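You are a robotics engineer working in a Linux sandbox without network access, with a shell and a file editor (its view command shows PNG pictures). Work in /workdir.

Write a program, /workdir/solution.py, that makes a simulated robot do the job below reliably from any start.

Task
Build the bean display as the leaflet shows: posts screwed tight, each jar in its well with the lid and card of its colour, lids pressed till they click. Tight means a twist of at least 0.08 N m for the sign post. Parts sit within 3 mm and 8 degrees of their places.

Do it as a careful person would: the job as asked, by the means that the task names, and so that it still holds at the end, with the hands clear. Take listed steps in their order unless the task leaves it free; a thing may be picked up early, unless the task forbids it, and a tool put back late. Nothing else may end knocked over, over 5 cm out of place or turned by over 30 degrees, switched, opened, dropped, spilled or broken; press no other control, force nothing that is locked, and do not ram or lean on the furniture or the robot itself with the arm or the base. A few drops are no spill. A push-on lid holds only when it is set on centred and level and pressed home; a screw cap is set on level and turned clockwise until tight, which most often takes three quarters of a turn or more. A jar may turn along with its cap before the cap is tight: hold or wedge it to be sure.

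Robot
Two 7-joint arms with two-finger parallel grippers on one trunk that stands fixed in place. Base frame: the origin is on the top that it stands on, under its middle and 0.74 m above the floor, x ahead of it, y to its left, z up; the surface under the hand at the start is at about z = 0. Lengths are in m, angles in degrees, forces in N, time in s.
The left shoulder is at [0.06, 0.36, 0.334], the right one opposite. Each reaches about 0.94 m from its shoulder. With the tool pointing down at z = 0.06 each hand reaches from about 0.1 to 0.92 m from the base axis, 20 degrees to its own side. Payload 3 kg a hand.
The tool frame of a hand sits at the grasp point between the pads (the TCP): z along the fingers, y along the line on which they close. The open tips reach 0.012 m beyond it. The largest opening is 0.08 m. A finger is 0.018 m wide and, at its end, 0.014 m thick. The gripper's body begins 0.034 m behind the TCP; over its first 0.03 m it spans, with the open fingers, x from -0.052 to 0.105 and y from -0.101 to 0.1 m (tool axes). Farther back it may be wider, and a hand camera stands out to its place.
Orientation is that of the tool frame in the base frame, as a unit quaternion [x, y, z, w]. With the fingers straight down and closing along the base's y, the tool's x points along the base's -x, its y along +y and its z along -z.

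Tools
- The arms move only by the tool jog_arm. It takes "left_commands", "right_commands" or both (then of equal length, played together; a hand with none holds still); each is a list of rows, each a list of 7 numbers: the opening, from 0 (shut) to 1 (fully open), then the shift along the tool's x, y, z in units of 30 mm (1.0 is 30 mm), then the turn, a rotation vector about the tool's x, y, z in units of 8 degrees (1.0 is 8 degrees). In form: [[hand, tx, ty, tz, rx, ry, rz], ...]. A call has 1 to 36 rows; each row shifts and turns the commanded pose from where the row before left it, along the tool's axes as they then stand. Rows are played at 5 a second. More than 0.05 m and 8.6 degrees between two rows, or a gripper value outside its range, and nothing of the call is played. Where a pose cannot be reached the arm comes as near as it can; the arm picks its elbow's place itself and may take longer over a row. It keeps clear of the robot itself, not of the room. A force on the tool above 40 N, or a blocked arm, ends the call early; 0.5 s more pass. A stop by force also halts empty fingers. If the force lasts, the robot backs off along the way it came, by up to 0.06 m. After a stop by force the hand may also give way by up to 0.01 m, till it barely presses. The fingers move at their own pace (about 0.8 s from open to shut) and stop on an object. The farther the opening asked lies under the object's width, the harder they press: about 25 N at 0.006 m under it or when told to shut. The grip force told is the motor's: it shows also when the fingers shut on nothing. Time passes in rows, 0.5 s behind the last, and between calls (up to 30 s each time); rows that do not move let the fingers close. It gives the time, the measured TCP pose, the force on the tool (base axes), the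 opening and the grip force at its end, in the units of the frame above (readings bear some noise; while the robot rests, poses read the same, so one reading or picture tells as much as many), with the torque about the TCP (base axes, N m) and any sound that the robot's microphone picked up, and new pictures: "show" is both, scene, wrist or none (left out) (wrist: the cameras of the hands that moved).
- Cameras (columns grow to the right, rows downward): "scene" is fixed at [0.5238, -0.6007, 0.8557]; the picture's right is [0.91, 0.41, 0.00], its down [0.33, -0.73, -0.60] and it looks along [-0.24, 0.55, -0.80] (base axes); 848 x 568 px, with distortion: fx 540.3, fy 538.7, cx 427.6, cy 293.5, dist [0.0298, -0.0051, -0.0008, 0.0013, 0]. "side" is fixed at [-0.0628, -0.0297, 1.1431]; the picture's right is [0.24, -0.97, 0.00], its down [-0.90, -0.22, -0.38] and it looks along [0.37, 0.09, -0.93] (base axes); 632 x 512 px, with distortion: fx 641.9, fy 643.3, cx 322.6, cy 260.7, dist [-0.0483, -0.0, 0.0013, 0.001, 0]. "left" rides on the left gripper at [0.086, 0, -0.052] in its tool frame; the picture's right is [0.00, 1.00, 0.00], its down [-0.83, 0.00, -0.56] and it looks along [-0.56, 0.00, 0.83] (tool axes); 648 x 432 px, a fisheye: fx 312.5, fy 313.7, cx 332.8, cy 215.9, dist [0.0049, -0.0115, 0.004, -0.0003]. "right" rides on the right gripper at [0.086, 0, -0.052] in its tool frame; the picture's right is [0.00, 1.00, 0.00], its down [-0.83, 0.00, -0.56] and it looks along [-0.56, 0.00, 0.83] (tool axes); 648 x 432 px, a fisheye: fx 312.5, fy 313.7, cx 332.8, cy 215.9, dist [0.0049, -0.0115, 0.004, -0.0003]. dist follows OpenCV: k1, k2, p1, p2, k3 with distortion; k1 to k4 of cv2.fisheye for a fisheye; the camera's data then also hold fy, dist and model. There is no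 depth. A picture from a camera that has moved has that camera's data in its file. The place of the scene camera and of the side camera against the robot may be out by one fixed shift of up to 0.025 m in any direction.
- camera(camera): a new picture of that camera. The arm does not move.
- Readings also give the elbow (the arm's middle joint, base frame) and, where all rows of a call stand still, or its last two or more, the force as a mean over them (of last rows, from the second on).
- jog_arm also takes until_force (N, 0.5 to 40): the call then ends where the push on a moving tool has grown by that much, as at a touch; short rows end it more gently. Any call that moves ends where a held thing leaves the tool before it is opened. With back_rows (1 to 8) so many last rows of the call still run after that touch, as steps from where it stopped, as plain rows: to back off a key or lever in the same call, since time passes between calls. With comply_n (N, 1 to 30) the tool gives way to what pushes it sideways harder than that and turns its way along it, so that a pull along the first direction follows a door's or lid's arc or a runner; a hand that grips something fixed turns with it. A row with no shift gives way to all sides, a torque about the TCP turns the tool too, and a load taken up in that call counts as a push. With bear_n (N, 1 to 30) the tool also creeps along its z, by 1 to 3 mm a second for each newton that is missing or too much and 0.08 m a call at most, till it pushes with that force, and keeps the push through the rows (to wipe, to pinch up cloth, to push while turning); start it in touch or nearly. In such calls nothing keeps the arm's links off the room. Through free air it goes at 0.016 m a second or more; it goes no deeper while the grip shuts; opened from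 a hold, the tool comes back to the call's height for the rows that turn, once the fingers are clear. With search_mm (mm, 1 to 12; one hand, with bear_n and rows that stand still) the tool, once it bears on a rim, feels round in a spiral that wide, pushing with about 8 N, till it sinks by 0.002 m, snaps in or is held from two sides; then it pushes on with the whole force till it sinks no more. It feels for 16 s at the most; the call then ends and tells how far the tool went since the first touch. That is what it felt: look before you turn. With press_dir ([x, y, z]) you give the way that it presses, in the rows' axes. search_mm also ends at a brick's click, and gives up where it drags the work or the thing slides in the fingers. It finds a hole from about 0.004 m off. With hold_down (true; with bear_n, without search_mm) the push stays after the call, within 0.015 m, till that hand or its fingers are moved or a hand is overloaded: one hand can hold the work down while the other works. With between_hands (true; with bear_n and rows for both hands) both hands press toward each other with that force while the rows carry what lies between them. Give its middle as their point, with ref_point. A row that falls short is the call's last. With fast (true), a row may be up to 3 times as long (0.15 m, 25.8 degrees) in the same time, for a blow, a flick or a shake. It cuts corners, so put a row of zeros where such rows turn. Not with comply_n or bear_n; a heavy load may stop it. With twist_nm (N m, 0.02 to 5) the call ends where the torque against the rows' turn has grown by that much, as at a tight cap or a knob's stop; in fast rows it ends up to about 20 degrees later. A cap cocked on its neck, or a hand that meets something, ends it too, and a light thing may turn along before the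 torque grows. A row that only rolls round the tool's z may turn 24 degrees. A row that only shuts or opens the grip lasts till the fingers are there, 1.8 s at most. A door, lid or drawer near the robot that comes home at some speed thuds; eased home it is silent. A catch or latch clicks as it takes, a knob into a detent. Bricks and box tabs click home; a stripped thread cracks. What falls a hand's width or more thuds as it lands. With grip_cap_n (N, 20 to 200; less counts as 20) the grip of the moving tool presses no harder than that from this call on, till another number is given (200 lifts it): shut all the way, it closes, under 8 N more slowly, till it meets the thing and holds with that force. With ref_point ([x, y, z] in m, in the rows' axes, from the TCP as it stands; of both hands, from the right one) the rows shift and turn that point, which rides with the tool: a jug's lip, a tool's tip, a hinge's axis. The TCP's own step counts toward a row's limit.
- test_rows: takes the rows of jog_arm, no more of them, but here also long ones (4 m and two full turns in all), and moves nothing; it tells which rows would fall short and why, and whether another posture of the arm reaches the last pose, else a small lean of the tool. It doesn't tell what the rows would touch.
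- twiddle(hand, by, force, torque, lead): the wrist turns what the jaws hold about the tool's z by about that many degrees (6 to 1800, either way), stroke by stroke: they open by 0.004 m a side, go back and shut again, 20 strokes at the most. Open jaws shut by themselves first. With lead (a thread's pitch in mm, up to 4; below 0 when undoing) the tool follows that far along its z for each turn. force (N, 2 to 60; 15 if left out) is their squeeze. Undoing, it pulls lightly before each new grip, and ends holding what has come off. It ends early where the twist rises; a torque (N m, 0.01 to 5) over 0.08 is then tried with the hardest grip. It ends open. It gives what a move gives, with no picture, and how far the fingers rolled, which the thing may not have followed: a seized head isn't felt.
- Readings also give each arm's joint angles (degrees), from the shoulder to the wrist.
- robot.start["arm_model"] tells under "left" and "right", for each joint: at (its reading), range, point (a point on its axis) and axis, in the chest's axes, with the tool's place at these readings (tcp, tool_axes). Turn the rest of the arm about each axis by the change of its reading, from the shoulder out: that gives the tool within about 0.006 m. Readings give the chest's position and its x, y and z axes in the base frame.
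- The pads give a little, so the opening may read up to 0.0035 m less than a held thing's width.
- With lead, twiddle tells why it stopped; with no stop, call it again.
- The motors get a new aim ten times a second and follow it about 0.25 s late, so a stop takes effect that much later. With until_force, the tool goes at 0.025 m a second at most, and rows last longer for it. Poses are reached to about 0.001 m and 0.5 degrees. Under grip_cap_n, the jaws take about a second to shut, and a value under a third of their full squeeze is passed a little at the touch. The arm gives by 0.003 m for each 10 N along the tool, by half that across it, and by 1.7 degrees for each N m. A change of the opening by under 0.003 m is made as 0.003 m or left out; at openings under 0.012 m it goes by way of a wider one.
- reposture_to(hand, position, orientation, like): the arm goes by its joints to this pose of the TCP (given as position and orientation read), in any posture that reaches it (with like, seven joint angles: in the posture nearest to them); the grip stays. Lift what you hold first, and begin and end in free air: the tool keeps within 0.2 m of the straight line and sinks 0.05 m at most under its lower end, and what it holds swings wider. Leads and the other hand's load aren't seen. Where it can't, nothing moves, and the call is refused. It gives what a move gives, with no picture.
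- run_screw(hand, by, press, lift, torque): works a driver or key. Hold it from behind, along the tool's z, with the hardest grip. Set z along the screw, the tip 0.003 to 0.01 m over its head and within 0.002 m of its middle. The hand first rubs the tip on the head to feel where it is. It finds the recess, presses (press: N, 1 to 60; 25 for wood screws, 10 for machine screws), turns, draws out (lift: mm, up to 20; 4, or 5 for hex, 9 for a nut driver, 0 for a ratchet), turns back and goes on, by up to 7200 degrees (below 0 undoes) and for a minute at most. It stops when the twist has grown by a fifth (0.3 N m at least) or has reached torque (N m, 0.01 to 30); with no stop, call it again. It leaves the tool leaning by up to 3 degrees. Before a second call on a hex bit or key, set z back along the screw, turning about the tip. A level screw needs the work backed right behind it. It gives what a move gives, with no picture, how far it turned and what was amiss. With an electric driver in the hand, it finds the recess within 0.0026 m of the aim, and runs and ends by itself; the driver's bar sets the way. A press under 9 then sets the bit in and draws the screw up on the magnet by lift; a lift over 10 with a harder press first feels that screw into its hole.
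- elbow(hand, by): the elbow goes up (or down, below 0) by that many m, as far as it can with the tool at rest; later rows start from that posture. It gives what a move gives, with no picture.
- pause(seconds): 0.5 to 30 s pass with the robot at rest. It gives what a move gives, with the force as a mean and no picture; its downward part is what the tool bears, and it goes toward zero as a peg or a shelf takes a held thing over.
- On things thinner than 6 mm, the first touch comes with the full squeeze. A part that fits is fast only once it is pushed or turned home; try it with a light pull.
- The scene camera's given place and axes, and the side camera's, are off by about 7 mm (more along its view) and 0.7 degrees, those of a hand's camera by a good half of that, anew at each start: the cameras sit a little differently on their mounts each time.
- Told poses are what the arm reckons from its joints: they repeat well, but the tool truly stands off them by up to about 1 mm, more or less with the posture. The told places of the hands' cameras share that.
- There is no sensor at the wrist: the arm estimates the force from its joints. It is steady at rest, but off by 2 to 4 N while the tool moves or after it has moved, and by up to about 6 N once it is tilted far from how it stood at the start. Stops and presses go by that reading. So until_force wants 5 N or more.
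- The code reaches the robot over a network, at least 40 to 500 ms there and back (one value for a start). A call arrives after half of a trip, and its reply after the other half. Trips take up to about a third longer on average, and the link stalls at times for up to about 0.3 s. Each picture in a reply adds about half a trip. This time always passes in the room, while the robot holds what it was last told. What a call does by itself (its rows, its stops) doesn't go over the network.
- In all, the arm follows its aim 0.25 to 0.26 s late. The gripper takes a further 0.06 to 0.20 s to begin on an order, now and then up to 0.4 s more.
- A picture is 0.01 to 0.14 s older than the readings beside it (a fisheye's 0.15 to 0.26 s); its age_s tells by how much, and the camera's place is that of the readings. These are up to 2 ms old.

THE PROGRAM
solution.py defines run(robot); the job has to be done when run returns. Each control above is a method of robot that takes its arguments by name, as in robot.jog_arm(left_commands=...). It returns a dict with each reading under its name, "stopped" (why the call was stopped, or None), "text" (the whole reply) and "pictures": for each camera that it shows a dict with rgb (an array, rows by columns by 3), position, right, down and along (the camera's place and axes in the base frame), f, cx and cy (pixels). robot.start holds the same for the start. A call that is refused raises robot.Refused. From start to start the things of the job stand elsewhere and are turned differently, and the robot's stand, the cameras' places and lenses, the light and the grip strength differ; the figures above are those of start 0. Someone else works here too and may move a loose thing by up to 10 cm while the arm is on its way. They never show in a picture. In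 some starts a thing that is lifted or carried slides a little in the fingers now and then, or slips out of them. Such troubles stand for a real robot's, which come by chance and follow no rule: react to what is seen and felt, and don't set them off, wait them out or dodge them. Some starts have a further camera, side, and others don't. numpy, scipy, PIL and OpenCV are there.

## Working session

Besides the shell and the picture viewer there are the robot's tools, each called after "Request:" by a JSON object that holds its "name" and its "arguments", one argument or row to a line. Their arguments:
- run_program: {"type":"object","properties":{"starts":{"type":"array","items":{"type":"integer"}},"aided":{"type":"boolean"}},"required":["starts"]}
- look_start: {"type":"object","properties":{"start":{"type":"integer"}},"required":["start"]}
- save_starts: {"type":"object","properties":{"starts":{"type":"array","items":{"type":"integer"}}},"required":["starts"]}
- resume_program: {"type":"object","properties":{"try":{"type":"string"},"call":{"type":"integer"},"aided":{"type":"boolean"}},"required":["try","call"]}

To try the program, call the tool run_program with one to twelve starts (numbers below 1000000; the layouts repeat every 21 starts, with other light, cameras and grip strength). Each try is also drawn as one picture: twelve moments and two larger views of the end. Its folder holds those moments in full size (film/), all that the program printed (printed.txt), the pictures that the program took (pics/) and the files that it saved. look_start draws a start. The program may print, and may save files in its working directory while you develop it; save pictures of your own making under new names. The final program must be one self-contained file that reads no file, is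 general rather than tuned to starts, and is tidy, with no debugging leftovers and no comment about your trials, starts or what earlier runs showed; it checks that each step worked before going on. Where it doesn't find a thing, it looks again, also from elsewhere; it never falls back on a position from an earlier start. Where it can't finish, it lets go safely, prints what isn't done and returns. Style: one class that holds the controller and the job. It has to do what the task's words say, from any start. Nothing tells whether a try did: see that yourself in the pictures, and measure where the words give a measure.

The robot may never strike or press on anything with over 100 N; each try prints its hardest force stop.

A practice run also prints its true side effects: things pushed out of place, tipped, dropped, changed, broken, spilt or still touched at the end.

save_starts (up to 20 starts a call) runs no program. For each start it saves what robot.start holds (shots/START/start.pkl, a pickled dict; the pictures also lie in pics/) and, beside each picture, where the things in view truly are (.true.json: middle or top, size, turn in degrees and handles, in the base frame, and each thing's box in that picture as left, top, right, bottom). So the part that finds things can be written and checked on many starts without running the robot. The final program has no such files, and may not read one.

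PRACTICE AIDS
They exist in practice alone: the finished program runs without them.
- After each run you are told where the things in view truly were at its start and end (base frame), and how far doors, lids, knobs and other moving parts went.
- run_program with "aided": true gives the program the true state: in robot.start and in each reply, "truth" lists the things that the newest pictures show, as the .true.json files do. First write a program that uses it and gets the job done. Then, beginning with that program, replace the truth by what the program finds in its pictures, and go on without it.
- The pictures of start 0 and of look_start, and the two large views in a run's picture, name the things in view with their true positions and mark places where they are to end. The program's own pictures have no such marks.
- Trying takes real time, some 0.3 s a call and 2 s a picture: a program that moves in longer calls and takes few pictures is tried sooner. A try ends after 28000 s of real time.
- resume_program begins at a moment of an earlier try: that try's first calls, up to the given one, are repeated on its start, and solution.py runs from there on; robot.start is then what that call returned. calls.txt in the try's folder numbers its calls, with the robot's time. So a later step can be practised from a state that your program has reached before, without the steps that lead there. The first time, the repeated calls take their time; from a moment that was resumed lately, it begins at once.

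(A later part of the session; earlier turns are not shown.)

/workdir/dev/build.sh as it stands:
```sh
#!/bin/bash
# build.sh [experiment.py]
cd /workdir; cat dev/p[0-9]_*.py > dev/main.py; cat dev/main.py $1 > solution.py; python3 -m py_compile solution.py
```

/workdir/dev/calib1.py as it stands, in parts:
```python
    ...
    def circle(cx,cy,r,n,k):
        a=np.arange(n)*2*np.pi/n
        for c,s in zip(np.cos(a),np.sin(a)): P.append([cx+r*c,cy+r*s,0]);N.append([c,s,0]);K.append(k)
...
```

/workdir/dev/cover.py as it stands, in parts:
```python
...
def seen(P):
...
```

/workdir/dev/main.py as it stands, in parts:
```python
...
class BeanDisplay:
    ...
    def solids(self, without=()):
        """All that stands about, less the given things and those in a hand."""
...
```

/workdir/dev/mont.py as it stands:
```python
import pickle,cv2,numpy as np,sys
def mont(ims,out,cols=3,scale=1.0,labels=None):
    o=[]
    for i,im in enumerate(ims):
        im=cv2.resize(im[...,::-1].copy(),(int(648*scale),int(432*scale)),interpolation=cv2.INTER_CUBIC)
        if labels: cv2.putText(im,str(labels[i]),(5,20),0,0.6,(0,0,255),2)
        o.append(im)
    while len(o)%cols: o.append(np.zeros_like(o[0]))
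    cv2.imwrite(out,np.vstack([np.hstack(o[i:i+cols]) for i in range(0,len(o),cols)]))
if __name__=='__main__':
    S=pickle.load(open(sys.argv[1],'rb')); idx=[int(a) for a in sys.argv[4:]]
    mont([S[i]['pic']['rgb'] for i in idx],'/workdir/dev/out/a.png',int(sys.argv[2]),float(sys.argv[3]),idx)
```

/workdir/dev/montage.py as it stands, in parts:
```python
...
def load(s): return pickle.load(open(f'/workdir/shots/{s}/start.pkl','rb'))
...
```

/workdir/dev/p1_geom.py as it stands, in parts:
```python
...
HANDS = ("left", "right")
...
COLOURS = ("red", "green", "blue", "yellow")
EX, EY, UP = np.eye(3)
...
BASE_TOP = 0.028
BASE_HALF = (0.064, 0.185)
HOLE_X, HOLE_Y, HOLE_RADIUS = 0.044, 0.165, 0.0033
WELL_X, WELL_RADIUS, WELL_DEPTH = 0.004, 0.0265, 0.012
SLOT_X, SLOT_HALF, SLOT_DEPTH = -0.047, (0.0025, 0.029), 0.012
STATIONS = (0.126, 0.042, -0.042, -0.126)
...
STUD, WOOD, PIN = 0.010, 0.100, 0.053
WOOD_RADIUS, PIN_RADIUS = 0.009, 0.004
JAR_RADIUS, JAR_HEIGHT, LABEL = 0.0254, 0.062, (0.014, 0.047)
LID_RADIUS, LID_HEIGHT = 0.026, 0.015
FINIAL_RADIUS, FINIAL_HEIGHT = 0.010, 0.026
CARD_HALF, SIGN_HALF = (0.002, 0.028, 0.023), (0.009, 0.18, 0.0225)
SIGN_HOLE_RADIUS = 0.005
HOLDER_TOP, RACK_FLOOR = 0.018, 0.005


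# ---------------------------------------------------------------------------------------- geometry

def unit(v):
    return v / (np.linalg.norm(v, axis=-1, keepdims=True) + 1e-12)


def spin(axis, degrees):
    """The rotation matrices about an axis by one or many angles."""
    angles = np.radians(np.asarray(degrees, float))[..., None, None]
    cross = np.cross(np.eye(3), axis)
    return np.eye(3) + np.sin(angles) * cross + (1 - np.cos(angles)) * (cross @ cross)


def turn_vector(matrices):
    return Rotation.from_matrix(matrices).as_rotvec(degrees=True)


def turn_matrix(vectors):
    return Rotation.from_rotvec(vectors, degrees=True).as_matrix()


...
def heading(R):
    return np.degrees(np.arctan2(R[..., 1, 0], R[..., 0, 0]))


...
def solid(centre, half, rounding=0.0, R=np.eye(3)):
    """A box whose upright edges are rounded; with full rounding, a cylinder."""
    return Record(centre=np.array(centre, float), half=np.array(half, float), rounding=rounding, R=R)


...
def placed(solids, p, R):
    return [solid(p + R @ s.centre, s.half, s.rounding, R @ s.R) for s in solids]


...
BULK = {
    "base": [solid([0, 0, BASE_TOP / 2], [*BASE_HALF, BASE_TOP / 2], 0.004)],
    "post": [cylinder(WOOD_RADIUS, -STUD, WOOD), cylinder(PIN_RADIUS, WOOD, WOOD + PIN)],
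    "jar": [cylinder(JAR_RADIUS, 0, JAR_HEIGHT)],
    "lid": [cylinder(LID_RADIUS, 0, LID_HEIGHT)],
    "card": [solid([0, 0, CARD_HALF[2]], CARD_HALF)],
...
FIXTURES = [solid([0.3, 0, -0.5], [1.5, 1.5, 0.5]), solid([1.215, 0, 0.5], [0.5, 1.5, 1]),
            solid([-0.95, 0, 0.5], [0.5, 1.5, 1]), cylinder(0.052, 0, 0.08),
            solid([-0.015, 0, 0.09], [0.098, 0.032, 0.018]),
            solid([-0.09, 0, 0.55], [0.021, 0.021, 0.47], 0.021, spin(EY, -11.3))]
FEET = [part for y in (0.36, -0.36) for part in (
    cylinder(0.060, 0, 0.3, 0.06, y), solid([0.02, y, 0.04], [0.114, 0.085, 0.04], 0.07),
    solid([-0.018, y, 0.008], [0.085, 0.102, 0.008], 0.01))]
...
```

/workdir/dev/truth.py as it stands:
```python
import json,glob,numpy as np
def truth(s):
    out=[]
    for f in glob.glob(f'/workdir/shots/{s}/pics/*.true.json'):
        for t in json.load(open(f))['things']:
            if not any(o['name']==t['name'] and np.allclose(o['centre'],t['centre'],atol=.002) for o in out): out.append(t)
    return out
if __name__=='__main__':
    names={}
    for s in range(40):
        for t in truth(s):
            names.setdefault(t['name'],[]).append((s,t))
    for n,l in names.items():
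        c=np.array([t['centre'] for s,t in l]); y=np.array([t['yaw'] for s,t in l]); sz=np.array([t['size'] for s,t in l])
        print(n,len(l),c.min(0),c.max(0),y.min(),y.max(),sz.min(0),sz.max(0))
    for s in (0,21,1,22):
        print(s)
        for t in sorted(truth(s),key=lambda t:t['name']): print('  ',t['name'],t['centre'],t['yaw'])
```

View /workdir/dev/out/a.png

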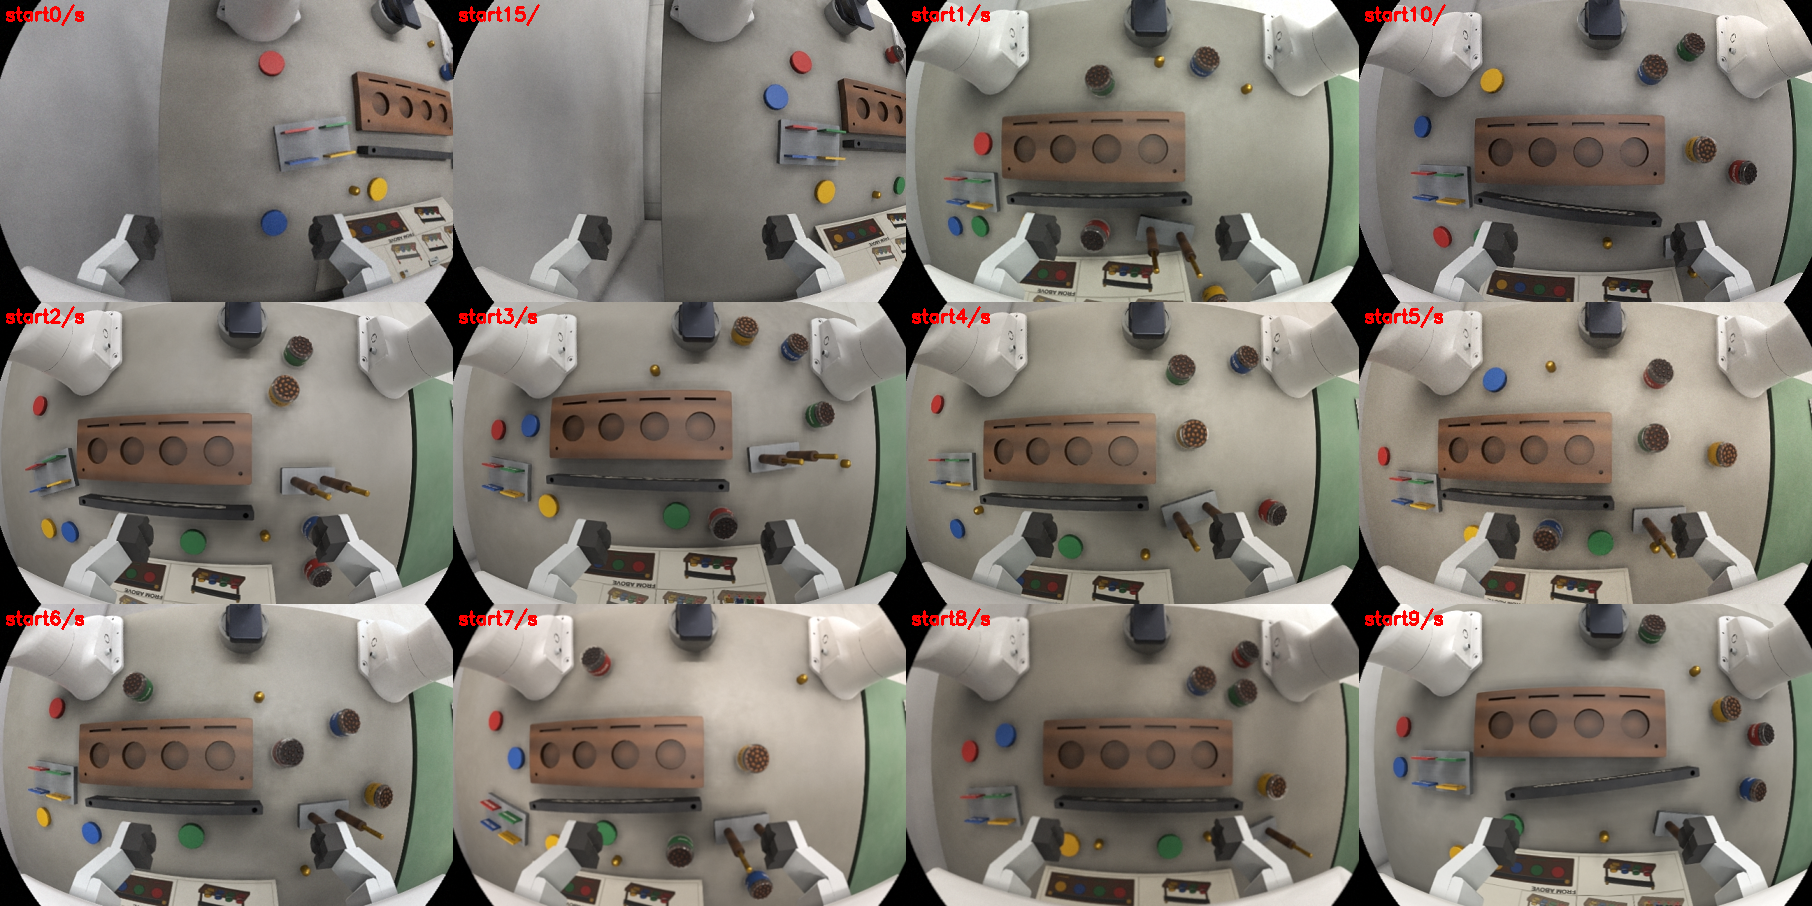

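```bash
cd /workdir && cat > dev/p2_vision.py <<'E'


# ---------------------------------------------------------------------------------------- outlines
# An outline has a row for each sample of an edge: its point, the way out of its face, that face's
# normal and the next face's. The edge shows where only the first of the two faces is seen.

def edge(paint, point, outward, own, other):
    return paint, np.hstack(np.broadcast_arrays(*np.atleast_2d(point, outward, own, other)))


def round_edges(profile, count=36, x=0.0, y=0.0):
    """The edges of a turned shape; each of its corners (radius, height) names the paint from there on."""
    corners = np.array([corner[:2] for corner in profile])
    paints = [corner[2] for corner in profile]
    along = unit(np.diff(corners, axis=0))
    normals = along[:, ::-1] * [1, -1]
    angles, half_step, axis = np.arange(count) * 360 / count, 180 / count, np.array([x, y, 0])

    def ring(v, turn=0.0):
        return spin(UP, angles + turn) @ [v[0], 0, v[1]]

    edges = []
    for i, paint in enumerate(paints[:-1]):
        for corner, j, sign in ((i, i - 1, -1), (i + 1, i + 1, 1)):
            if paint and corners[corner, 0] > 0:
                other = normals[j] if 0 <= j < len(normals) and paints[j] == paint else -normals[i]
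                edges.append(edge(paint, axis + ring(corners[corner]), ring(sign * along[i]),
                                  ring(normals[i]), ring(other)))
        samples = int(np.ceil(abs(corners[i + 1, 1] - corners[i, 1]) / 0.004)) if paint else 0
        for share in (np.arange(samples) + 0.5) / max(samples, 1):
            point = axis + ring(corners[i] + share * (corners[i + 1] - corners[i]))
            edges += [edge(paint, point, ring([1, 0], sign * 90), ring(normals[i], -sign * half_step),
                           ring(normals[i], sign * half_step)) for sign in (-1, 1)]
    return edges


def rim_points(half, way, spacing):
    """Points along the side of a rectangle that lies in the given direction."""
    along = half * (1 - np.abs(way))
    count = int(np.clip(2 * np.linalg.norm(along) / spacing, 1, 30))
    return half * way + along * (1.8 * (np.arange(count)[:, None] + 0.5) / count - 0.9)


def box_edges(paint, half, spacing=0.005):
    half, ways = np.array(half), np.vstack([np.eye(3), -np.eye(3)])
    return [edge(paint, half * (UP + own) + rim_points(half * (1 - np.abs(own)), way, spacing), way, own, way)
            for own in ways for way in ways if own @ way == 0]


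def hollow_edges(x, y, z, radius, count, deep=True):
    """The rim of a hole; of a shallow one only the part behind which its shaded wall is seen."""
    radial = spin(UP, np.arange(count) * 360 / count) @ EX
    return [edge("shade", [x, y, z] + radius * radial, -radial, UP, -UP if deep else radial + 0.12 * UP)]


def base_edges():
    edges = box_edges("wood", [*BASE_HALF, BASE_TOP / 2], 0.01)
    for way in (EX, EY, -EX, -EY):
        edges.append(edge("shade", BASE_TOP * UP + rim_points(np.r_[BASE_HALF, 0], way, 0.01),
                          way, UP, 0.1 * UP - way))
        for y in STATIONS:
            rim = [SLOT_X, y, BASE_TOP] + rim_points(np.r_[SLOT_HALF, 0], way, 0.008)
            edges += [edge("shade", rim, -way, UP, 0.2 * UP + side * way) for side in (-1, 1)]
    for y in STATIONS:
        edges += hollow_edges(WELL_X, y, BASE_TOP, WELL_RADIUS, 36, deep=False)
    return edges + [part for y in (HOLE_Y, -HOLE_Y) for part in hollow_edges(HOLE_X, y, BASE_TOP, HOLE_RADIUS, 10)]


def outline_of(edges):
    rows = np.vstack([rows for _, rows in edges])
    point, outward, own, other = np.split(rows, 4, axis=1)
    return Record(point=point, tangent=unit(np.cross(own, outward)), own=own, other=other,
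                  paint=np.concatenate([[paint] * len(rows) for paint, rows in edges]))


DOME = [(FINIAL_RADIUS * np.cos(a), FINIAL_HEIGHT + FINIAL_RADIUS * (np.sin(a) - 1), "brass")
        for a in np.radians([0, 15, 30, 45, 60, 75])]
# The paint "own" stands for a thing's own colour.
OUTLINES = {kind: outline_of(edges) for kind, edges in {
    "base": base_edges(),
    "post": round_edges([(WOOD_RADIUS, 0, "wood"), (WOOD_RADIUS, WOOD, "wood"), (WOOD_RADIUS - 0.001, WOOD, None),
                         (PIN_RADIUS, WOOD, "brass"), (PIN_RADIUS, WOOD + PIN, "brass"), (0, WOOD + PIN, None)], 16),
    "jar": round_edges([(JAR_RADIUS, LABEL[0], "own"), (JAR_RADIUS, LABEL[1], None)], 48),
    "lid": round_edges([(LID_RADIUS, 0, "own"), (LID_RADIUS, LID_HEIGHT, "own"), (0, LID_HEIGHT, None)], 48),
    "finial": round_edges([(FINIAL_RADIUS, 0, "brass"), *DOME, (0, FINIAL_HEIGHT, None)], 24),
    "card": box_edges("own", CARD_HALF, 0.004),
    "sign": box_edges("dark", SIGN_HALF) + [part for y in (HOLE_Y, -HOLE_Y) for part in
                                            hollow_edges(0, y, 2 * SIGN_HALF[2], SIGN_HOLE_RADIUS, 16)],
    "disc": round_edges([(DISC_RADIUS, 0, "own"), (0, 0, None)], 24),
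}.items()}
# For each paint: the middle and half width of its hue, and its least saturation.
PAINTS = {"red": (358, 13, 0.40), "green": (138, 30, 0.25), "blue": (219, 20, 0.35),
          "yellow": (44, 11, 0.50), "brass": (42, 11, 0.45), "wood": (20, 13, 0.17)}


# ---------------------------------------------------------------------------------------- pictures

def project(view, points):
    q = (points - view.p) @ view.R
    radius = np.hypot(q[..., 0], q[..., 1]) + 1e-12
    angle = np.arctan2(radius, q[..., 2])
    return q[..., :2] * (angle * np.polyval(view.lens, angle ** 2) / radius)[..., None] * view.focal + view.centre


def on_level(view, pixels, z):
    """Where the rays through pixels meet the height z."""
    flat = (pixels - view.centre) / view.focal
    angle = radius = np.linalg.norm(flat, axis=-1, keepdims=True)
    for _ in range(5):
        angle = radius / np.polyval(view.lens, angle ** 2)
    rays = np.concatenate([unit(flat) * np.sin(angle), np.cos(angle)], -1) @ view.R.T
    return view.p + rays * (z - view.p[2]) / np.minimum(rays[..., 2:], -0.05)


def sample(image, pixels):
    return cv2.remap(image, pixels.astype(np.float32), None, cv2.INTER_LINEAR)


def ramp(value, low, high):
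    return np.clip((value - low) / (high - low), 0, 1)


def paint_map(view, paint):
    """How much each pixel looks like a paint, from 0 to 1."""
    if paint not in view.maps:
        hue, saturation, value = cv2.split(cv2.cvtColor(cv2.GaussianBlur(view.rgb, (0, 0), 0.7), cv2.COLOR_RGB2HSV))
        if paint == "dark":
            around = cv2.blur(cv2.dilate(cv2.blur(value, (5, 5)), np.ones((41, 41))), (21, 21))
            likeness = ramp(value / (around + 1), 0.72, 0.5) * ramp(saturation, 0.45, 0.3)
        else:
            middle, width, least = PAINTS[paint]
            likeness = (ramp(np.abs((hue - middle + 180) % 360 - 180), width + 3, width - 3)
                        * ramp(saturation, 0.75 * least, 1.25 * least) * ramp(value, 8, 16))
        view.maps[paint] = likeness.astype(np.float32)
    return view.maps[paint]


def hidden(eye, points, solids):
    """Which points lie behind one of the solids."""
    blocked = np.zeros(len(points), bool)
    if not solids:
        return blocked
    turns, half = np.array([s.R for s in solids]), np.array([s.half for s in solids])[:, None]
    origin = (eye - np.array([s.centre for s in solids]))[:, None] @ turns
    ray = (points - eye) @ turns + 1e-9
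    ends = (np.array([-half, half]) - origin) / ray
    enter, leave = ends.min(0).max(-1), ends.max(0).min(-1)
    square = (ray[..., :2] ** 2).sum(-1)
    nearest = -(origin * ray)[..., :2].sum(-1) / square
    rounding = np.array([s.rounding for s in solids])[:, None]
    reach = np.hypot(half[..., 0] - rounding, half[..., 1] - rounding) + rounding
    inside = (reach ** 2 - ((origin + nearest[..., None] * ray)[..., :2] ** 2).sum(-1)) / square
    chord = np.sqrt(np.maximum(inside, 0))
    enter, leave = np.maximum(enter, nearest - chord), np.minimum(leave, nearest + chord)
    return ((enter < leave) & (leave > 0) & (enter < 1 - 0.002 / np.linalg.norm(ray, axis=-1))).any(0)


def hand_solids(width):
    """What the gripper hides from its own camera, in the tool frame."""
    return [solid([0, 0, -0.07], [0.033, 0.11, 0.037])] + [part for side in (-1, 1) for part in (
        solid([0, side * (width / 2 + 0.008), 0.003], [0.0105, 0.009, 0.0105]),
        solid([0, side * (width / 2 + 0.015), -0.021], [0.012, 0.015, 0.016]))]


def in_frame(view, pixels, margin=4):
    size = np.array(view.rgb.shape[1::-1])
    return (((pixels > margin) & (pixels < size - 1 - margin)).all(-1)
            & (np.linalg.norm(pixels - view.centre, axis=-1) < view.focal[0] - margin))


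def showing(view, thing, solids):
    """Which samples of a thing's outline a view shows, and how many it would if nothing were in the way."""
    outline = OUTLINES[thing.kind]
    toward = (view.p - thing.p) @ thing.R - outline.point
    rows = np.flatnonzero(((outline.own * toward).sum(1) > 0) & ((outline.other * toward).sum(1) <= 0))
    points = outline.point[rows] @ thing.R.T + thing.p
    return rows[in_frame(view, project(view, points)) & ~hidden(view.p, points, view.solids + solids)], len(rows)


def find_edges(view, thing, rows, reach):
    """How far from the outline's samples, in pixels, the picture has their edges, and how surely."""
    outline = OUTLINES[thing.kind]
    points = outline.point[rows] @ thing.R.T + thing.p
    pixels = project(view, points)
    slopes = (project(view, points[:, None] + 1e-4 * np.eye(3)) - pixels[:, None]) / 1e-4
    along = unit(np.einsum("ni,nij->nj", outline.tangent[rows] @ thing.R.T, slopes))
    across = along[:, ::-1] * [-1, 1]
    steps = np.arange(-2 * np.ceil(reach) - 6, 2 * np.ceil(reach) + 7) / 2
    line = pixels[:, None] + steps[:, None] * across[:, None]
    profile = sum(sample(view.rgb, line + shift * along[:, None]) for shift in (-0.7, 0, 0.7)) / 3
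    change = 2 * gaussian_filter1d(profile, 1.6, axis=1, order=1)
    strength = np.linalg.norm(change, axis=2)
    fitting = ramp(-change.sum(2) / (profile.sum(2) + 30), 0.01, 0.06)
    for paint in set(outline.paint[rows]) - {"shade"}:
        these = outline.paint[rows] == paint
        likeness = sample(paint_map(view, thing.colour if paint == "own" else paint), line[these])
        fitting[these] = ramp(np.roll(likeness, 3, 1) - np.roll(likeness, -5, 1), 0.05, 0.6)
    peak = (strength >= np.roll(strength, 1, 1)) & (strength > np.roll(strength, -1, 1)) & (np.abs(steps) <= reach)
    fitting *= peak * ramp(strength, 2, 5)
    best = (fitting * np.sqrt(strength) * np.exp(-(steps / reach) ** 2)).argmax(1).clip(1, len(steps) - 2)
    before, at, after = (strength[np.arange(len(rows)), best + shift] for shift in (-1, 0, 1))
    offset = steps[best] + np.clip(0.25 * (before - after) / np.minimum(before - 2 * at + after, -1e-6), -0.5, 0.5)
    pull = np.einsum("nij,nj->ni", slopes, across)
    return offset, fitting[np.arange(len(rows)), best], np.c_[pull, np.radians(np.cross(points - thing.p, pull))]


def fit(views, thing, freedom, reaches, solids):
    """A copy of the thing, moved so that its outline lies on the pictures' edges.

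    Each row of freedom is a likely shift and turn. The copy's match is the share of its outline that
    was found, its cover how many whole outlines were in sight, and its doubt the spread left.
    """
    thing = Record(**{**vars(thing), "match": 0.0, "cover": 0.0})
    moved = np.zeros(len(freedom))
    for reach in reaches:
        shown = [(view, *showing(view, thing, solids)) for view in views]
        found = [find_edges(view, thing, rows, reach) for view, rows, _ in shown if len(rows) > 5]
        if not found:
            thing.match = thing.cover = 0.0
            return thing
        offset, sure, pull = (np.concatenate(part) for part in zip(*found))
        pull, step = pull @ freedom.T, np.zeros(len(freedom))
        for scale in reach * np.array([0.6, 0.4, 0.25, 0.2]):
            weight = sure / (1 + ((offset - pull @ step) / scale) ** 2) / max(1, reach / 2) ** 2
            normal = (pull.T * weight) @ pull + np.eye(len(freedom))
            step = np.linalg.solve(normal, pull.T @ (weight * offset) - moved)
        moved += step
        thing.p, thing.R = thing.p + step @ freedom[:, :3], turn_matrix(step @ freedom[:, 3:]) @ thing.R
        thing.match = np.mean(sure * ramp(np.abs(offset - pull @ step), 2.2, 1.0))
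        thing.cover = sum(len(rows) / max(whole, 1) for _, rows, whole in shown)
        thing.doubt = np.sqrt(np.diag(freedom.T @ np.linalg.solve(normal, freedom)))
    return thing


def free(*spreads):
    """The freedom of a pose whose six parts may be off by so much."""
    return np.diag(spreads)[np.flatnonzero(spreads)]
E
python3 - <<'E'
s=open('/workdir/dev/p1_geom.py').read()
s=s.replace("HOLDER_TOP, RACK_FLOOR = 0.018, 0.005\n","HOLDER_TOP, RACK_FLOOR = 0.018, 0.005\n\n# The coloured discs of the leaflet's view from above.\nDISC_RADIUS, DISC_HEIGHT, DISC_PITCH, LEAFLET_LEAN = 0.012, 0.046, 0.0417, 33\n")
open('/workdir/dev/p1_geom.py','w').write(s)
E
dev/build.sh
cat > dev/off.py <<'E'
import sys;sys.path.insert(0,'/workdir/dev')
from main import *
import pickle,glob,time
from truth import truth
from mont import mont
np.set_printoptions(precision=2,suppress=True,linewidth=200)
def mkview(s,mount=np.zeros(6),grey=None):
    pic=s['pic'];h=s['cam'];rd=s['read']
    rgb=pic['rgb'].astype(np.float32)
    if grey is None:
        c=rgb[20:280:4,80:570:4].reshape(-1,3)+1;grey=np.median(c/c[:,1:2],0)
    R=Rotation.from_matrix(np.array([pic['right'],pic['down'],pic['along']]).T).as_matrix()
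    tp,tR=np.array(rd[h+'_position']),Rotation.from_quat(rd[h+'_orientation']).as_matrix()
    return Record(hand=h,rgb=(rgb/grey).astype(np.float32),p=pic['position']+R@mount[:3],R=R@turn_matrix(mount[3:]),told=(pic['position'],R),lens=np.r_[pic['dist'][::-1],1],focal=np.array([pic['f'],pic['fy']]),centre=np.array([pic['cx'],pic['cy']]),maps={},solids=placed(hand_solids(rd[h+'_width']),tp,tR)+FEET+FIXTURES[3:],grey=grey)
def draw(v,things,solids=[],scale=2,reach=2):
    im=cv2.resize(np.clip(v.rgb,0,255).astype(np.uint8),None,fx=scale,fy=scale,interpolation=cv2.INTER_CUBIC)
    for t in things:
        rows,n=showing(v,t,solids)
        if len(rows)<2: continue
        off,sure,_=find_edges(v,t,rows,reach)
        uv=project(v,OUTLINES[t.kind].point[rows]@t.R.T+t.p)
        for u,o,s in zip(uv,off,sure):
            cv2.circle(im,tuple((((u+.5)*scale-.5)*16).astype(int)),16,(0,255,255) if s>.4 and abs(o)<1.5 else (255,0,255),-1,cv2.LINE_AA,4)
    return im
def rec(kind,p,yaw=0,colour=None): return Record(kind=kind,p=np.array(p,float),R=spin(UP,yaw),colour=colour)
E
cat > dev/t.py <<'E'
from off import *
S=pickle.load(open('runs/008_start5/shots.pkl','rb'))
ims=[]
for i in(0,1,2,3):
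    v=mkview(S[i]);t0=time.time()
    b=fit([v],rec('base',[.255,-.165,0]),free(.02,.02,.02,2,2,3),(12,8,4,2.5,2),[])
    print(S[i]['tag'],b.p*1000,turn_vector(b.R),b.match,b.cover,b.doubt*[1e3,1e3,1e3,1,1,1],time.time()-t0)
    ims.append(draw(v,[b]))
mont(ims,'dev/out/a.png',2,1.4)
E
cd /workdir && PYTHONPATH=dev python3 dev/t.py
```

```text
Traceback (most recent call last):
  File "/workdir/dev/t.py", line 1, in <module>
    from off import *
  File "/workdir/dev/off.py", line 2, in <module>
    from main import *
  File "/workdir/dev/main.py", line 10, in <module>
    import cv2
ModuleNotFoundError: No module named 'cv2'
```

View /workdir/dev/out/a.png

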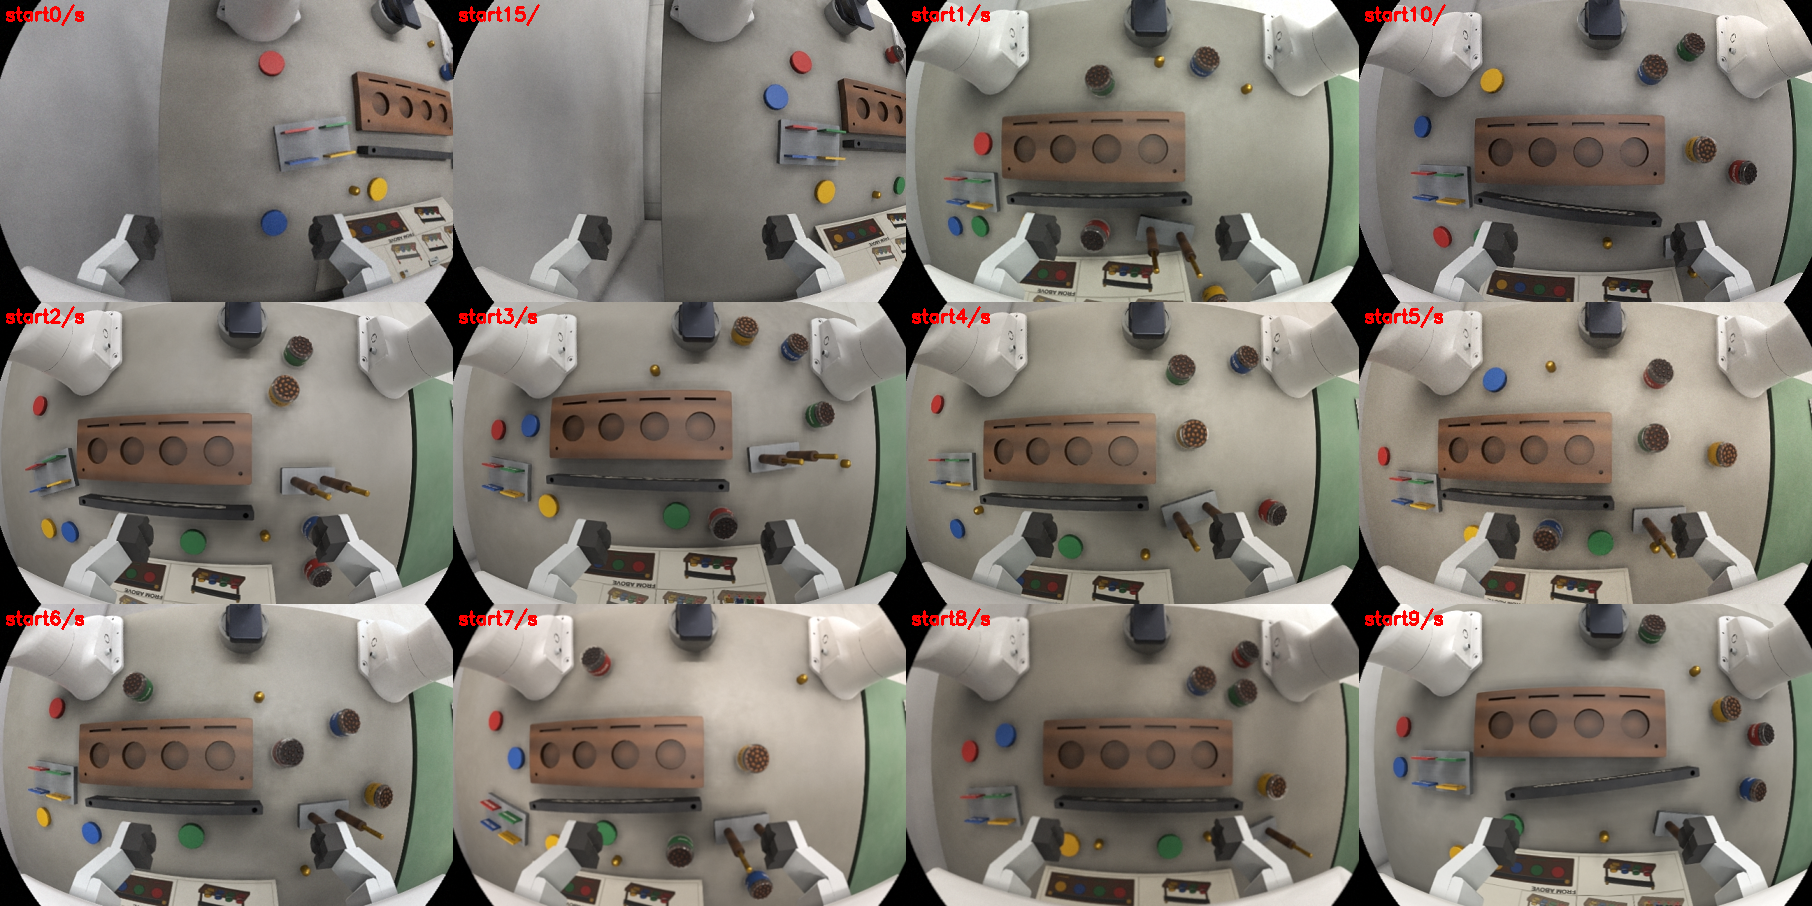

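```bash
cd /workdir; python3 dev/t.py
```

```text
first [ 249.61 -167.53   -0.62] [0.12 0.25 0.17] 0.9859749572578727 1.0 [0.3  0.3  0.68 0.26 0.79 0.09] 0.021781206130981445
cal -50 10 [ 254.31 -165.81   -2.25] [0.31 0.4  0.03] 0.9930366248622742 0.9835164835164835 [0.17 0.16 0.29 0.16 0.49 0.08] 0.021572351455688477
cal 60 8 [ 250.41 -170.57   -2.14] [-0.46 -0.11  0.03] 0.9914267772261977 0.994413407821229 [0.22 0.16 0.34 0.15 0.46 0.08] 0.01739645004272461
cal 120 12 [ 253.   -173.43   -1.96] [-0.3  -0.3  -0.01] 0.9829237732277678 0.9957446808510638 [0.18 0.16 0.3  0.15 0.41 0.07] 0.016695022583007812
```

```bash
cd /workdir && cat >> dev/p2_vision.py <<'E'


# ----------------------------------------------------------------------------------------- finding

def mounted(view, mount):
    """Puts a view where its camera truly is: off the told place by the mount's shift and turn."""
    view.p, view.R = view.told_p + view.told_R @ mount[:3], view.told_R @ turn_matrix(mount[3:])
    return view


def find_bar(views, kind, paint, half, height, solids):
    """The long flat-topped thing whose top best fills with a paint while its surroundings don't."""
    cell, origin = 0.003, np.array([0.0, -0.75, height])
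    grid = origin + cell * np.moveaxis(np.mgrid[:220, :500, :1], 0, -1)[:, :, 0]
    total, count = 0.0, 0.3
    for view in views:
        pixels = project(view, grid)
        seen = in_frame(view, pixels) & ~hidden(view.p, grid.reshape(-1, 3), view.solids[:5]).reshape(220, 500)
        total, count = total + seen * sample(paint_map(view, paint), pixels), count + seen
    likeness = (total / count).astype(np.float32)
    x, y = cell * np.mgrid[-80:81, -80:81]
    best = (-np.inf,)
    for yaw in range(-30, 31, 2):
        local = np.abs(np.stack([x, y], -1) @ spin(UP, yaw)[:2, :2])
        inner, outer = (local < half).all(-1), (local < np.add(half, 0.02)).all(-1)
        kernel = inner / inner.sum() - (outer & ~inner) / (outer & ~inner).sum()
        _, score, _, (column, row) = cv2.minMaxLoc(cv2.filter2D(likeness, -1, kernel, borderType=cv2.BORDER_CONSTANT))
        best = max(best, (score, yaw, row, column))
    return Record(kind=kind, colour=None, p=grid[best[2], best[3]] * [1, 1, 0], R=spin(UP, best[1]))


def solve_mount(views, sightings):
    """The camera's mount, and the base's pose, that best explain where the views showed the base."""
    def misfit(x):
        top, R = x[6:9] + BASE_TOP * UP, spin(UP, x[9])
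        errors = [x[:3] / 0.008, x[3:6] / 0.8, [x[8] / 0.0007]]
        for view, seen in zip(views, sightings):
            turn = view.told_R @ turn_matrix(x[3:6]) @ view.R.T
            place = view.told_p + view.told_R @ x[:3] + turn @ (seen.p + BASE_TOP * seen.R[:, 2] - view.p)
            errors += [(place - top) / 0.0005, turn_vector(turn @ seen.R @ R.T) / [0.15, 0.3, 0.08]]
        return np.concatenate(errors)

    guess = np.r_[np.zeros(6), sightings[0].p, heading(sightings[0].R)]
    x = least_squares(misfit, guess, x_scale=[0.005] * 3 + [1] * 3 + [0.005] * 3 + [1], loss="soft_l1").x
    return x[:6], x[6:9], spin(UP, x[9])
E
dev/build.sh; python3 - <<'E'
s=open('/workdir/dev/off.py').read()
s=s.replace("told=(pic['position'],R)","told_p=pic['position'],told_R=R")
s+='''
def load(f):
    S=pickle.load(open(f,'rb'));V=[];greys={}
    for s in S:
        v=mkview(s,grey=greys.get(s['cam']));greys[s['cam']]=v.grey;v.tag=s['tag'];v.truth=s['truth'];V.append(v)
    return V
def calib(V,verbose=False):
    first=[v for v in V if v.tag in('first','survey 2')][0] if V[0].tag!='first' else V[0]
    base=find_bar([first],'base','wood',BASE_HALF,BASE_TOP,[]);out=[]
    for h in HANDS:
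        W=[v for v in V if v.hand==h]
        if not W: continue
        G=[fit([v],base,free(.02,.02,.02,2,2,3),(14,8,4,2.5,2),[]) for v in W]
        use=[(v,g) for v,g in zip(W,G) if g.match>.7 and g.cover>.6]
        m,p,R=solve_mount(*zip(*use))
        for v in W: mounted(v,m)
        res=np.array([fit([v],Record(**{**vars(base),'p':p,'R':R}),free(.003,.003,.003,0,0,1),(3,2),[]).p-p for v,g in use])
        if verbose: print(h,len(use),m[:3]*1000,m[3:],'base',p*1000,heading(R).round(2),'res',res.std(0)*1000)
        out.append((p,R))
    base.p,base.R=np.mean([o[0] for o in out],0),out[0][1]
    return base
FILES=[f for f in sorted(glob.glob('/workdir/runs/00[78]_*/shots.pkl')) if int(f.split('start')[1].split('/')[0]) not in(2,6,7)]
'''
open('/workdir/dev/off.py','w').write(s)
E
cat > dev/t.py <<'E'
from off import *
for f in FILES:
    V=load(f);t0=time.time();print(f);b=calib(V,True)
    # table edge
    print(time.time()-t0)
E
python3 dev/t.py
```

```text
/workdir/runs/007_start0/shots.pkl
left 7 [ 0.54  2.71 -7.61] [-0.07 -0.27 -0.28] base [255.31  30.61   0.37] 0.23 res [0.45 0.62 0.89]
right 7 [-0.9  -0.81 -3.1 ] [ 0.03 -0.01  0.26] base [255.28  29.71   0.02] -0.18 res [0.39 0.63 0.41]
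0.8560402393341064
/workdir/runs/007_start15/shots.pkl
left 7 [ 0.01  1.74 -1.98] [-0.07  0.28 -0.13] base [254.96 129.95   0.22] 0.1 res [0.14 0.31 0.43]
right 6 [-1.8  -1.19 -2.37] [-0.29  0.2  -0.01] base [254.81 129.67   0.19] -0.02 res [0.29 0.2  0.19]
0.8306012153625488
/workdir/runs/008_start1/shots.pkl
left 7 [-1.29  2.44 -4.18] [ 0.18 -0.21  0.62] base [ 254.81 -120.35   -0.07] -0.16 res [0.46 0.29 0.48]
right 7 [-0.02  0.7   0.09] [ 0.05 -0.08 -0.  ] base [ 254.01 -120.09    0.31] 0.07 res [0.27 0.29 0.21]
0.8443400859832764
/workdir/runs/008_start10/shots.pkl
left 6 [3.86 1.25 2.81] [-0.25 -0.3  -0.04] base [255.02 -69.12   0.27] -0.07 res [0.13 0.2  0.52]
right 7 [-0.86 -2.93  0.83] [ 0.05 -0.23  0.08] base [255.52 -69.36   0.09] -0.17 res [0.16 0.3  0.27]
0.8100991249084473
/workdir/runs/008_start3/shots.pkl
left 6 [ 1.78 -0.54  1.67] [0.06 0.14 0.13] base [ 204.21 -120.      0.24] -0.11 res [0.14 0.18 0.57]
right 6 [-0.54 -2.79 -2.41] [-0.16  0.01 -0.13] base [ 204.59 -120.12    0.32] -0.04 res [0.22 0.43 0.23]
0.8085143566131592
/workdir/runs/008_start4/shots.pkl
left 6 [3.02 1.21 3.19] [ 0.04 -0.05  0.35] base [ 255.25 -169.85    0.04] -0.06 res [0.11 0.4  0.36]
right 6 [ 2.72  1.99 -1.16] [-0.12 -0.02  0.08] base [ 255.01 -169.51    0.14] -0.02 res [0.23 0.31 0.36]
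0.7887754440307617
/workdir/runs/008_start5/shots.pkl
left 7 [ 0.15 -1.52 -4.53] [-0.18 -0.29 -0.07] base [ 255.17 -170.27    0.09] -0.01 res [0.19 0.34 0.65]
right 5 [-3.24  0.83 -0.95] [-0.45  0.1   0.04] base [ 253.94 -169.72    0.06] 0.05 res [0.22 0.18 0.19]
0.766603946685791
/workdir/runs/008_start8/shots.pkl
left 6 [3.35 1.69 4.37] [ 0.03 -0.12 -0.33] base [255.05 -20.14   0.22] -0.05 res [0.11 0.15 0.14]
right 7 [-0.42  0.09 -5.98] [0.17 0.31 0.14] base [254.68 -20.37   0.2 ] -0.05 res [0.19 0.35 0.47]
0.8088552951812744
/workdir/runs/008_start9/shots.pkl
left 6 [-0.74 -0.79 -2.15] [-0.09  0.02  0.07] base [204.94 -70.11   0.16] -0.16 res [0.17 0.26 0.14]
right 6 [-4.96  0.95  4.21] [-0.51  0.24 -0.09] base [204.8  -70.19   0.15] 0.02 res [0.11 0.08 0.19]
0.737678050994873
```

```bash
cd /workdir && cat >> dev/p2_vision.py <<'E'


# How each kind is spotted: its paint, the height of the paint's middle, the paint's least and greatest
# area, and the height at which the kind stands.
SPOTS = {"jar": ("own", 0.03, 1e-4, 3e-3, 0.0), "lid": ("own", 0.011, 7e-4, 4e-3, 0.0),
         "card": ("own", 0.033, 8e-5, 4e-3, RACK_FLOOR), "finial": ("brass", 0.014, 1.2e-4, 1e-3, 0.0),
         "post": ("brass", 0.148, 3e-5, 9e-4, HOLDER_TOP), "disc": ("own", DISC_HEIGHT, 1e-4, 9e-4, DISC_HEIGHT)}


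def sliding(kind, spread):
    """The freedom of a thing that stands on the table."""
    return free(spread, spread, 0, 0, 0, 1000 * spread if kind in ("card", "sign", "base") else 0)


def spot(view, kind, colour, solids):
    """All that may be a thing of this kind and colour in one view."""
    paint, height, least, greatest, floor = SPOTS[kind]
    mask = paint_map(view, colour if paint == "own" else paint) > 0.5
    _, _, blobs, middles = cv2.connectedComponentsWithStats(mask.astype(np.uint8))
    found = []
    for area, p in zip(blobs[1:, cv2.CC_STAT_AREA], on_level(view, middles[1:], height)):
        away = np.linalg.norm(p - view.p)
        if not (least < area * (away / view.focal[0]) ** 2 < greatest and away < 0.62 and -0.06 < p[0] < 0.68):
            continue
        p = np.r_[p[:2] + (kind == "jar") * 0.7 * JAR_RADIUS * unit((p - view.p)[:2]), floor]
        R = spin(EY, LEAFLET_LEAN - 90) if kind == "disc" else np.eye(3)
        reach = max(4.0, 0.012 * view.focal[0] / away)
        thing = fit([view], Record(kind=kind, colour=colour, p=p, R=R), sliding(kind, 0.015),
                    (reach, 0.7 * reach, 0.4 * reach + 1, 2.5), solids)
        if thing.match > 0.45 and thing.cover > 0.4:
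            found.append(thing)
    return found


def search(views, kind, colour, solids):
    """The places of a kind and colour that the views agree on, the surest first."""
    spotted = [thing for view in views for thing in spot(view, kind, colour, solids)]
    tried, found = [], []
    for thing in sorted(spotted, key=lambda t: -t.match * t.cover):
        if all(np.linalg.norm(thing.p - other.p) > 0.005 for other in tried + found):
            tried.append(thing)
            near = [view for view in views if np.linalg.norm(view.p - thing.p) < 0.6]
            found.append(fit(near, thing, sliding(kind, 0.005), (4, 3, 2.5), solids))
    found.sort(key=lambda t: -t.match * t.cover / (t.cover + 0.5))
    return [t for i, t in enumerate(found) if all(np.linalg.norm(t.p - other.p) > 0.018 for other in found[:i])]
E
dev/build.sh; cat >> dev/off.py <<'E'
NAMES={'house':'red','highland':'green','filter':'blue','valley':'yellow'}
def truths(st):
    out=[]
    for t in truth(st):
        k=t['name'].split()[-1];out.append((k,NAMES.get(t['name'].split()[0]),np.array(t['centre']),t['yaw']))
    return out
def startof(f): return int(f.split('start')[1].split('/')[0])
E
cat > dev/t.py <<'E'
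from off import *
for f in FILES:
    V=load(f);b=calib(V);t0=time.time();T=truths(startof(f));sol=placed(BULK['base'],b.p,b.R);line=[]
    for kind in SPOTS:
        good=[];bad=[];err=[]
        for col in (COLOURS if SPOTS[kind][0]=='own' else [None]):
            F=search(V,kind,col,sol)
            n=1 if col else 2
            good+=[(round(t.match,2),round(t.cover,1)) for t in F[:n]];bad+=[(round(t.match,2),round(t.cover,1)) for t in F[n:n+1]]
            for t in F[:n]:
                c=[np.linalg.norm(t.p[:2]-x[2][:2]) for x in T if x[0]==kind and x[1] in(None,col)]
                err.append(round(min(c)*1000,1) if c else tuple(t.p[:2].round(3)))
        print(startof(f),kind,' '.join(f'{a:.2f}/{b_:.0f}' for a,b_ in good),'| next',' '.join(f'{a:.2f}/{b_:.0f}' for a,b_ in bad),'| err',np.array(err).ravel()*(1000 if kind=='disc' else 1))
    print(time.time()-t0)
E
python3 dev/t.py
```

```text
0 jar 0.41/4 0.43/10 0.54/12 0.52/8 | next 0.30/8 0.31/6 0.41/4 0.33/14 | err [1.1 1.3 1.1 0.3]
0 lid 0.97/8 0.96/6 0.97/4 0.93/14 | next 0.11/3 0.19/10 0.19/12 0.23/8 | err [0.6 0.6 0.5 1.2]
0 card 0.50/10 0.55/13 0.53/10 0.49/12 | next 0.24/7 0.23/6 0.20/14 | err [0.6 1.8 1.1 1.7]
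0 finial 0.95/10 0.94/10 | next 0.27/6 | err [1.5 0.2]
0 post 0.64/8 0.59/8 | next  | err [60.1  0.9]
0 disc 0.94/12 0.94/11 0.95/9 0.96/6 | next 0.50/10 0.62/1 0.28/10 0.24/11 | err [ 526.  -57.  527.  -98.  527. -140.  528. -181.]
8.338415145874023
15 jar 0.47/13 0.50/5 0.55/6 0.68/8 | next 0.33/10 0.31/11 0.35/8 0.34/11 | err [0.5 1.1 0.9 0.9]
15 lid 0.99/10 1.00/11 0.99/8 0.97/11 | next 0.20/13 0.29/5 0.19/4 0.29/8 | err [0.4 0.9 0.5 0.9]
15 card 0.58/12 0.58/13 0.62/10 0.60/13 | next 0.22/10 0.22/12 0.26/9 0.20/11 | err [1.4 1.1 0.8 1.1]
15 finial 0.97/12 0.95/4 | next 0.27/6 | err [1.2 0.1]
15 post 0.75/7 0.71/7 | next 0.08/7 | err [60.4  0.7]
15 disc 1.00/10 0.99/11 1.00/11 1.00/7 | next 0.56/9 0.85/1 0.36/9 0.27/13 | err [555.  45. 555.   3. 555. -38. 555. -80.]
8.453027486801147
1 jar 0.50/14 0.28/8 0.51/11 0.43/5 | next 0.29/10 0.26/13 0.39/3 0.33/14 | err [  1.  439.8   0.2   0.6]
1 lid 0.99/10 0.80/8 0.96/3 0.82/14 | next 0.17/14 0.02/12 0.20/11 0.17/5 | err [1.3 1.4 1.1 1.2]
1 card 0.54/9 0.57/12 0.55/8 0.58/11 | next 0.25/8 0.19/7 0.17/5 | err [0.6 0.7 1.1 0.6]
1 finial 0.92/8 0.89/10 | next 0.22/7 | err [1.1 1. ]
1 post 0.66/12 0.67/8 | next  | err [60.3  0.4]
1 disc 0.97/11 0.97/10 0.98/11 0.98/8 | next 0.48/12 0.54/1 0.34/8 0.25/12 | err [ 512. -178.  515. -219.  519. -261.  522. -303.]
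8.879443883895874
10 jar 0.62/9 0.60/10 0.55/11 0.65/11 | next 0.29/9 0.34/10 0.32/7 0.31/11 | err [1.6 1.4 1.5 1.6]
10 lid 0.99/10 0.99/10 1.00/7 0.95/11 | next 0.29/9 0.24/10 0.21/11 0.24/11 | err [0.1 0.8 1.2 1.3]
10 card 0.63/10 0.62/12 0.63/10 0.61/12 | next 0.25/9 0.21/11 0.24/7 0.12/5 | err [0.6 0.4 0.1 0.2]
10 finial 0.93/16 0.90/6 | next 0.25/12 | err [1.5 1.6]
10 post 0.73/6 0.67/5 | next  | err [60.4  1.2]
10 disc 0.99/11 0.99/12 1.00/12 1.00/11 | next 0.56/12 0.53/1 0.32/9 0.24/12 | err [ 537.  -87.  537. -129.  537. -170.  537. -212.]
9.51234745979309
3 jar 0.57/14 0.51/7 0.60/7 0.57/6 | next 0.34/6 0.36/16 0.30/8 0.35/12 | err [1.1 0.3 0.6 0.5]
3 lid 1.00/6 0.90/16 0.98/8 0.93/12 | next 0.19/13 0.21/8 0.31/7 0.19/10 | err [1.2 0.6 0.5 0.4]
3 card 0.60/8 0.61/11 0.67/8 0.61/11 | next 0.28/6 0.16/16 0.19/6 | err [1.6 0.9 0.9 1.1]
3 finial 0.95/6 0.90/13 | next 0.29/6 | err [0.4 0.8]
3 post 0.70/9 0.71/8 | next  | err [59.7  0.3]
3 disc 0.99/10 0.99/11 1.00/13 1.00/13 | next 0.55/9 0.27/10 0.29/8 0.30/12 | err [ 475. -111.  476. -153.  476. -194.  477. -236.]
9.377854824066162
4 jar 0.51/5 0.45/10 0.58/6 0.51/9 | next 0.30/3 0.36/11 0.30/5 0.32/12 | err [0.6 1.1 0.7 0.8]
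4 lid 1.00/3 1.00/11 1.00/7 0.96/13 | next 0.20/5 0.14/10 0.27/6 0.13/9 | err [0.4 0.4 0.7 0.3]
4 card 0.57/6 0.65/10 0.60/8 0.60/11 | next 0.21/11 0.25/6 0.14/5 | err [0.3 0.4 0.5 0.5]
4 finial 0.96/10 0.90/10 | next 0.27/10 | err [1.4 0.7]
4 post 0.71/8 0.67/6 | next  | err [59.9  1.6]
4 disc 0.99/9 0.99/9 1.00/9 1.00/9 | next 0.57/11 0.28/10 0.35/7 0.21/12 | err [ 543. -198.  544. -239.  546. -281.  548. -323.]
8.114529132843018
5 jar 0.54/9 0.40/10 0.56/13 0.58/7 | next 0.40/4 0.33/10 0.39/12 0.32/13 | err [0.5 0.6 1.3 0.6]
5 lid 0.99/4 0.98/11 0.97/12 0.96/12 | next 0.22/9 0.15/14 0.22/6 | err [1.1 0.8 0.7 1. ]
5 card 0.52/9 0.58/12 0.54/8 0.60/11 | next 0.21/5 0.19/11 0.20/8 | err [0.8 0.2 1.5 0.5]
5 finial 0.90/12 0.84/9 | next 0.22/7 | err [0.6 0.3]
5 post 0.75/7 0.61/5 | next  | err [59.3  0.8]
5 disc 0.95/8 0.96/9 0.97/9 0.99/9 | next 0.57/10 0.32/11 0.32/7 0.29/11 | err [ 541. -191.  543. -233.  545. -275.  547. -316.]
8.707930326461792
8 jar 0.53/10 0.36/10 0.39/13 0.67/13 | next 0.33/8 0.34/15 0.31/9 0.34/12 | err [0.6 1.  0.7 0.5]
8 lid 0.96/8 0.98/15 0.98/9 0.95/12 | next 0.23/10 0.10/12 0.17/12 0.26/13 | err [0.9 0.7 0.8 0.6]
8 card 0.55/8 0.50/11 0.64/7 0.54/10 | next 0.25/8 0.19/16 0.09/8 0.19/13 | err [0.6 1.3 0.5 0.8]
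8 finial 0.96/15 0.95/12 | next 0.25/14 | err [0.9 0.6]
8 post 0.70/6 0.68/5 | next  | err [ 0.3 59.9]
8 disc 1.00/10 1.00/11 1.00/10 1.00/10 | next 0.45/11 0.47/1 0.37/7 0.32/10 | err [ 536.  -58.  534. -100.  534. -141.  533. -183.]
9.834725379943848
9 jar 0.54/6 0.33/15 0.49/7 0.68/9 | next 0.34/3 0.28/7 0.33/5 0.34/8 | err [  0.4 490.5   0.2   0.5]
9 lid 0.99/4 0.96/15 0.96/6 0.92/8 | next 0.26/6 0.13/6 0.27/7 0.28/9 | err [0.4 0.4 0.6 0.3]
9 card 0.67/9 0.65/11 0.62/11 0.63/12 | next 0.28/4 0.18/15 0.24/6 0.27/8 | err [0.8 0.3 1.  0.9]
9 finial 0.94/11 0.91/16 | next 0.23/9 | err [0.7 0.5]
9 post 0.70/8 0.66/5 | next 0.04/13 | err [60.2  0.4]
9 disc 0.99/11 0.99/14 1.00/13 1.00/12 | next 0.49/13 0.32/11 0.31/9 0.30/12 | err [ 487.  -88.  486. -129.  485. -171.  484. -213.]
8.862760066986084
```

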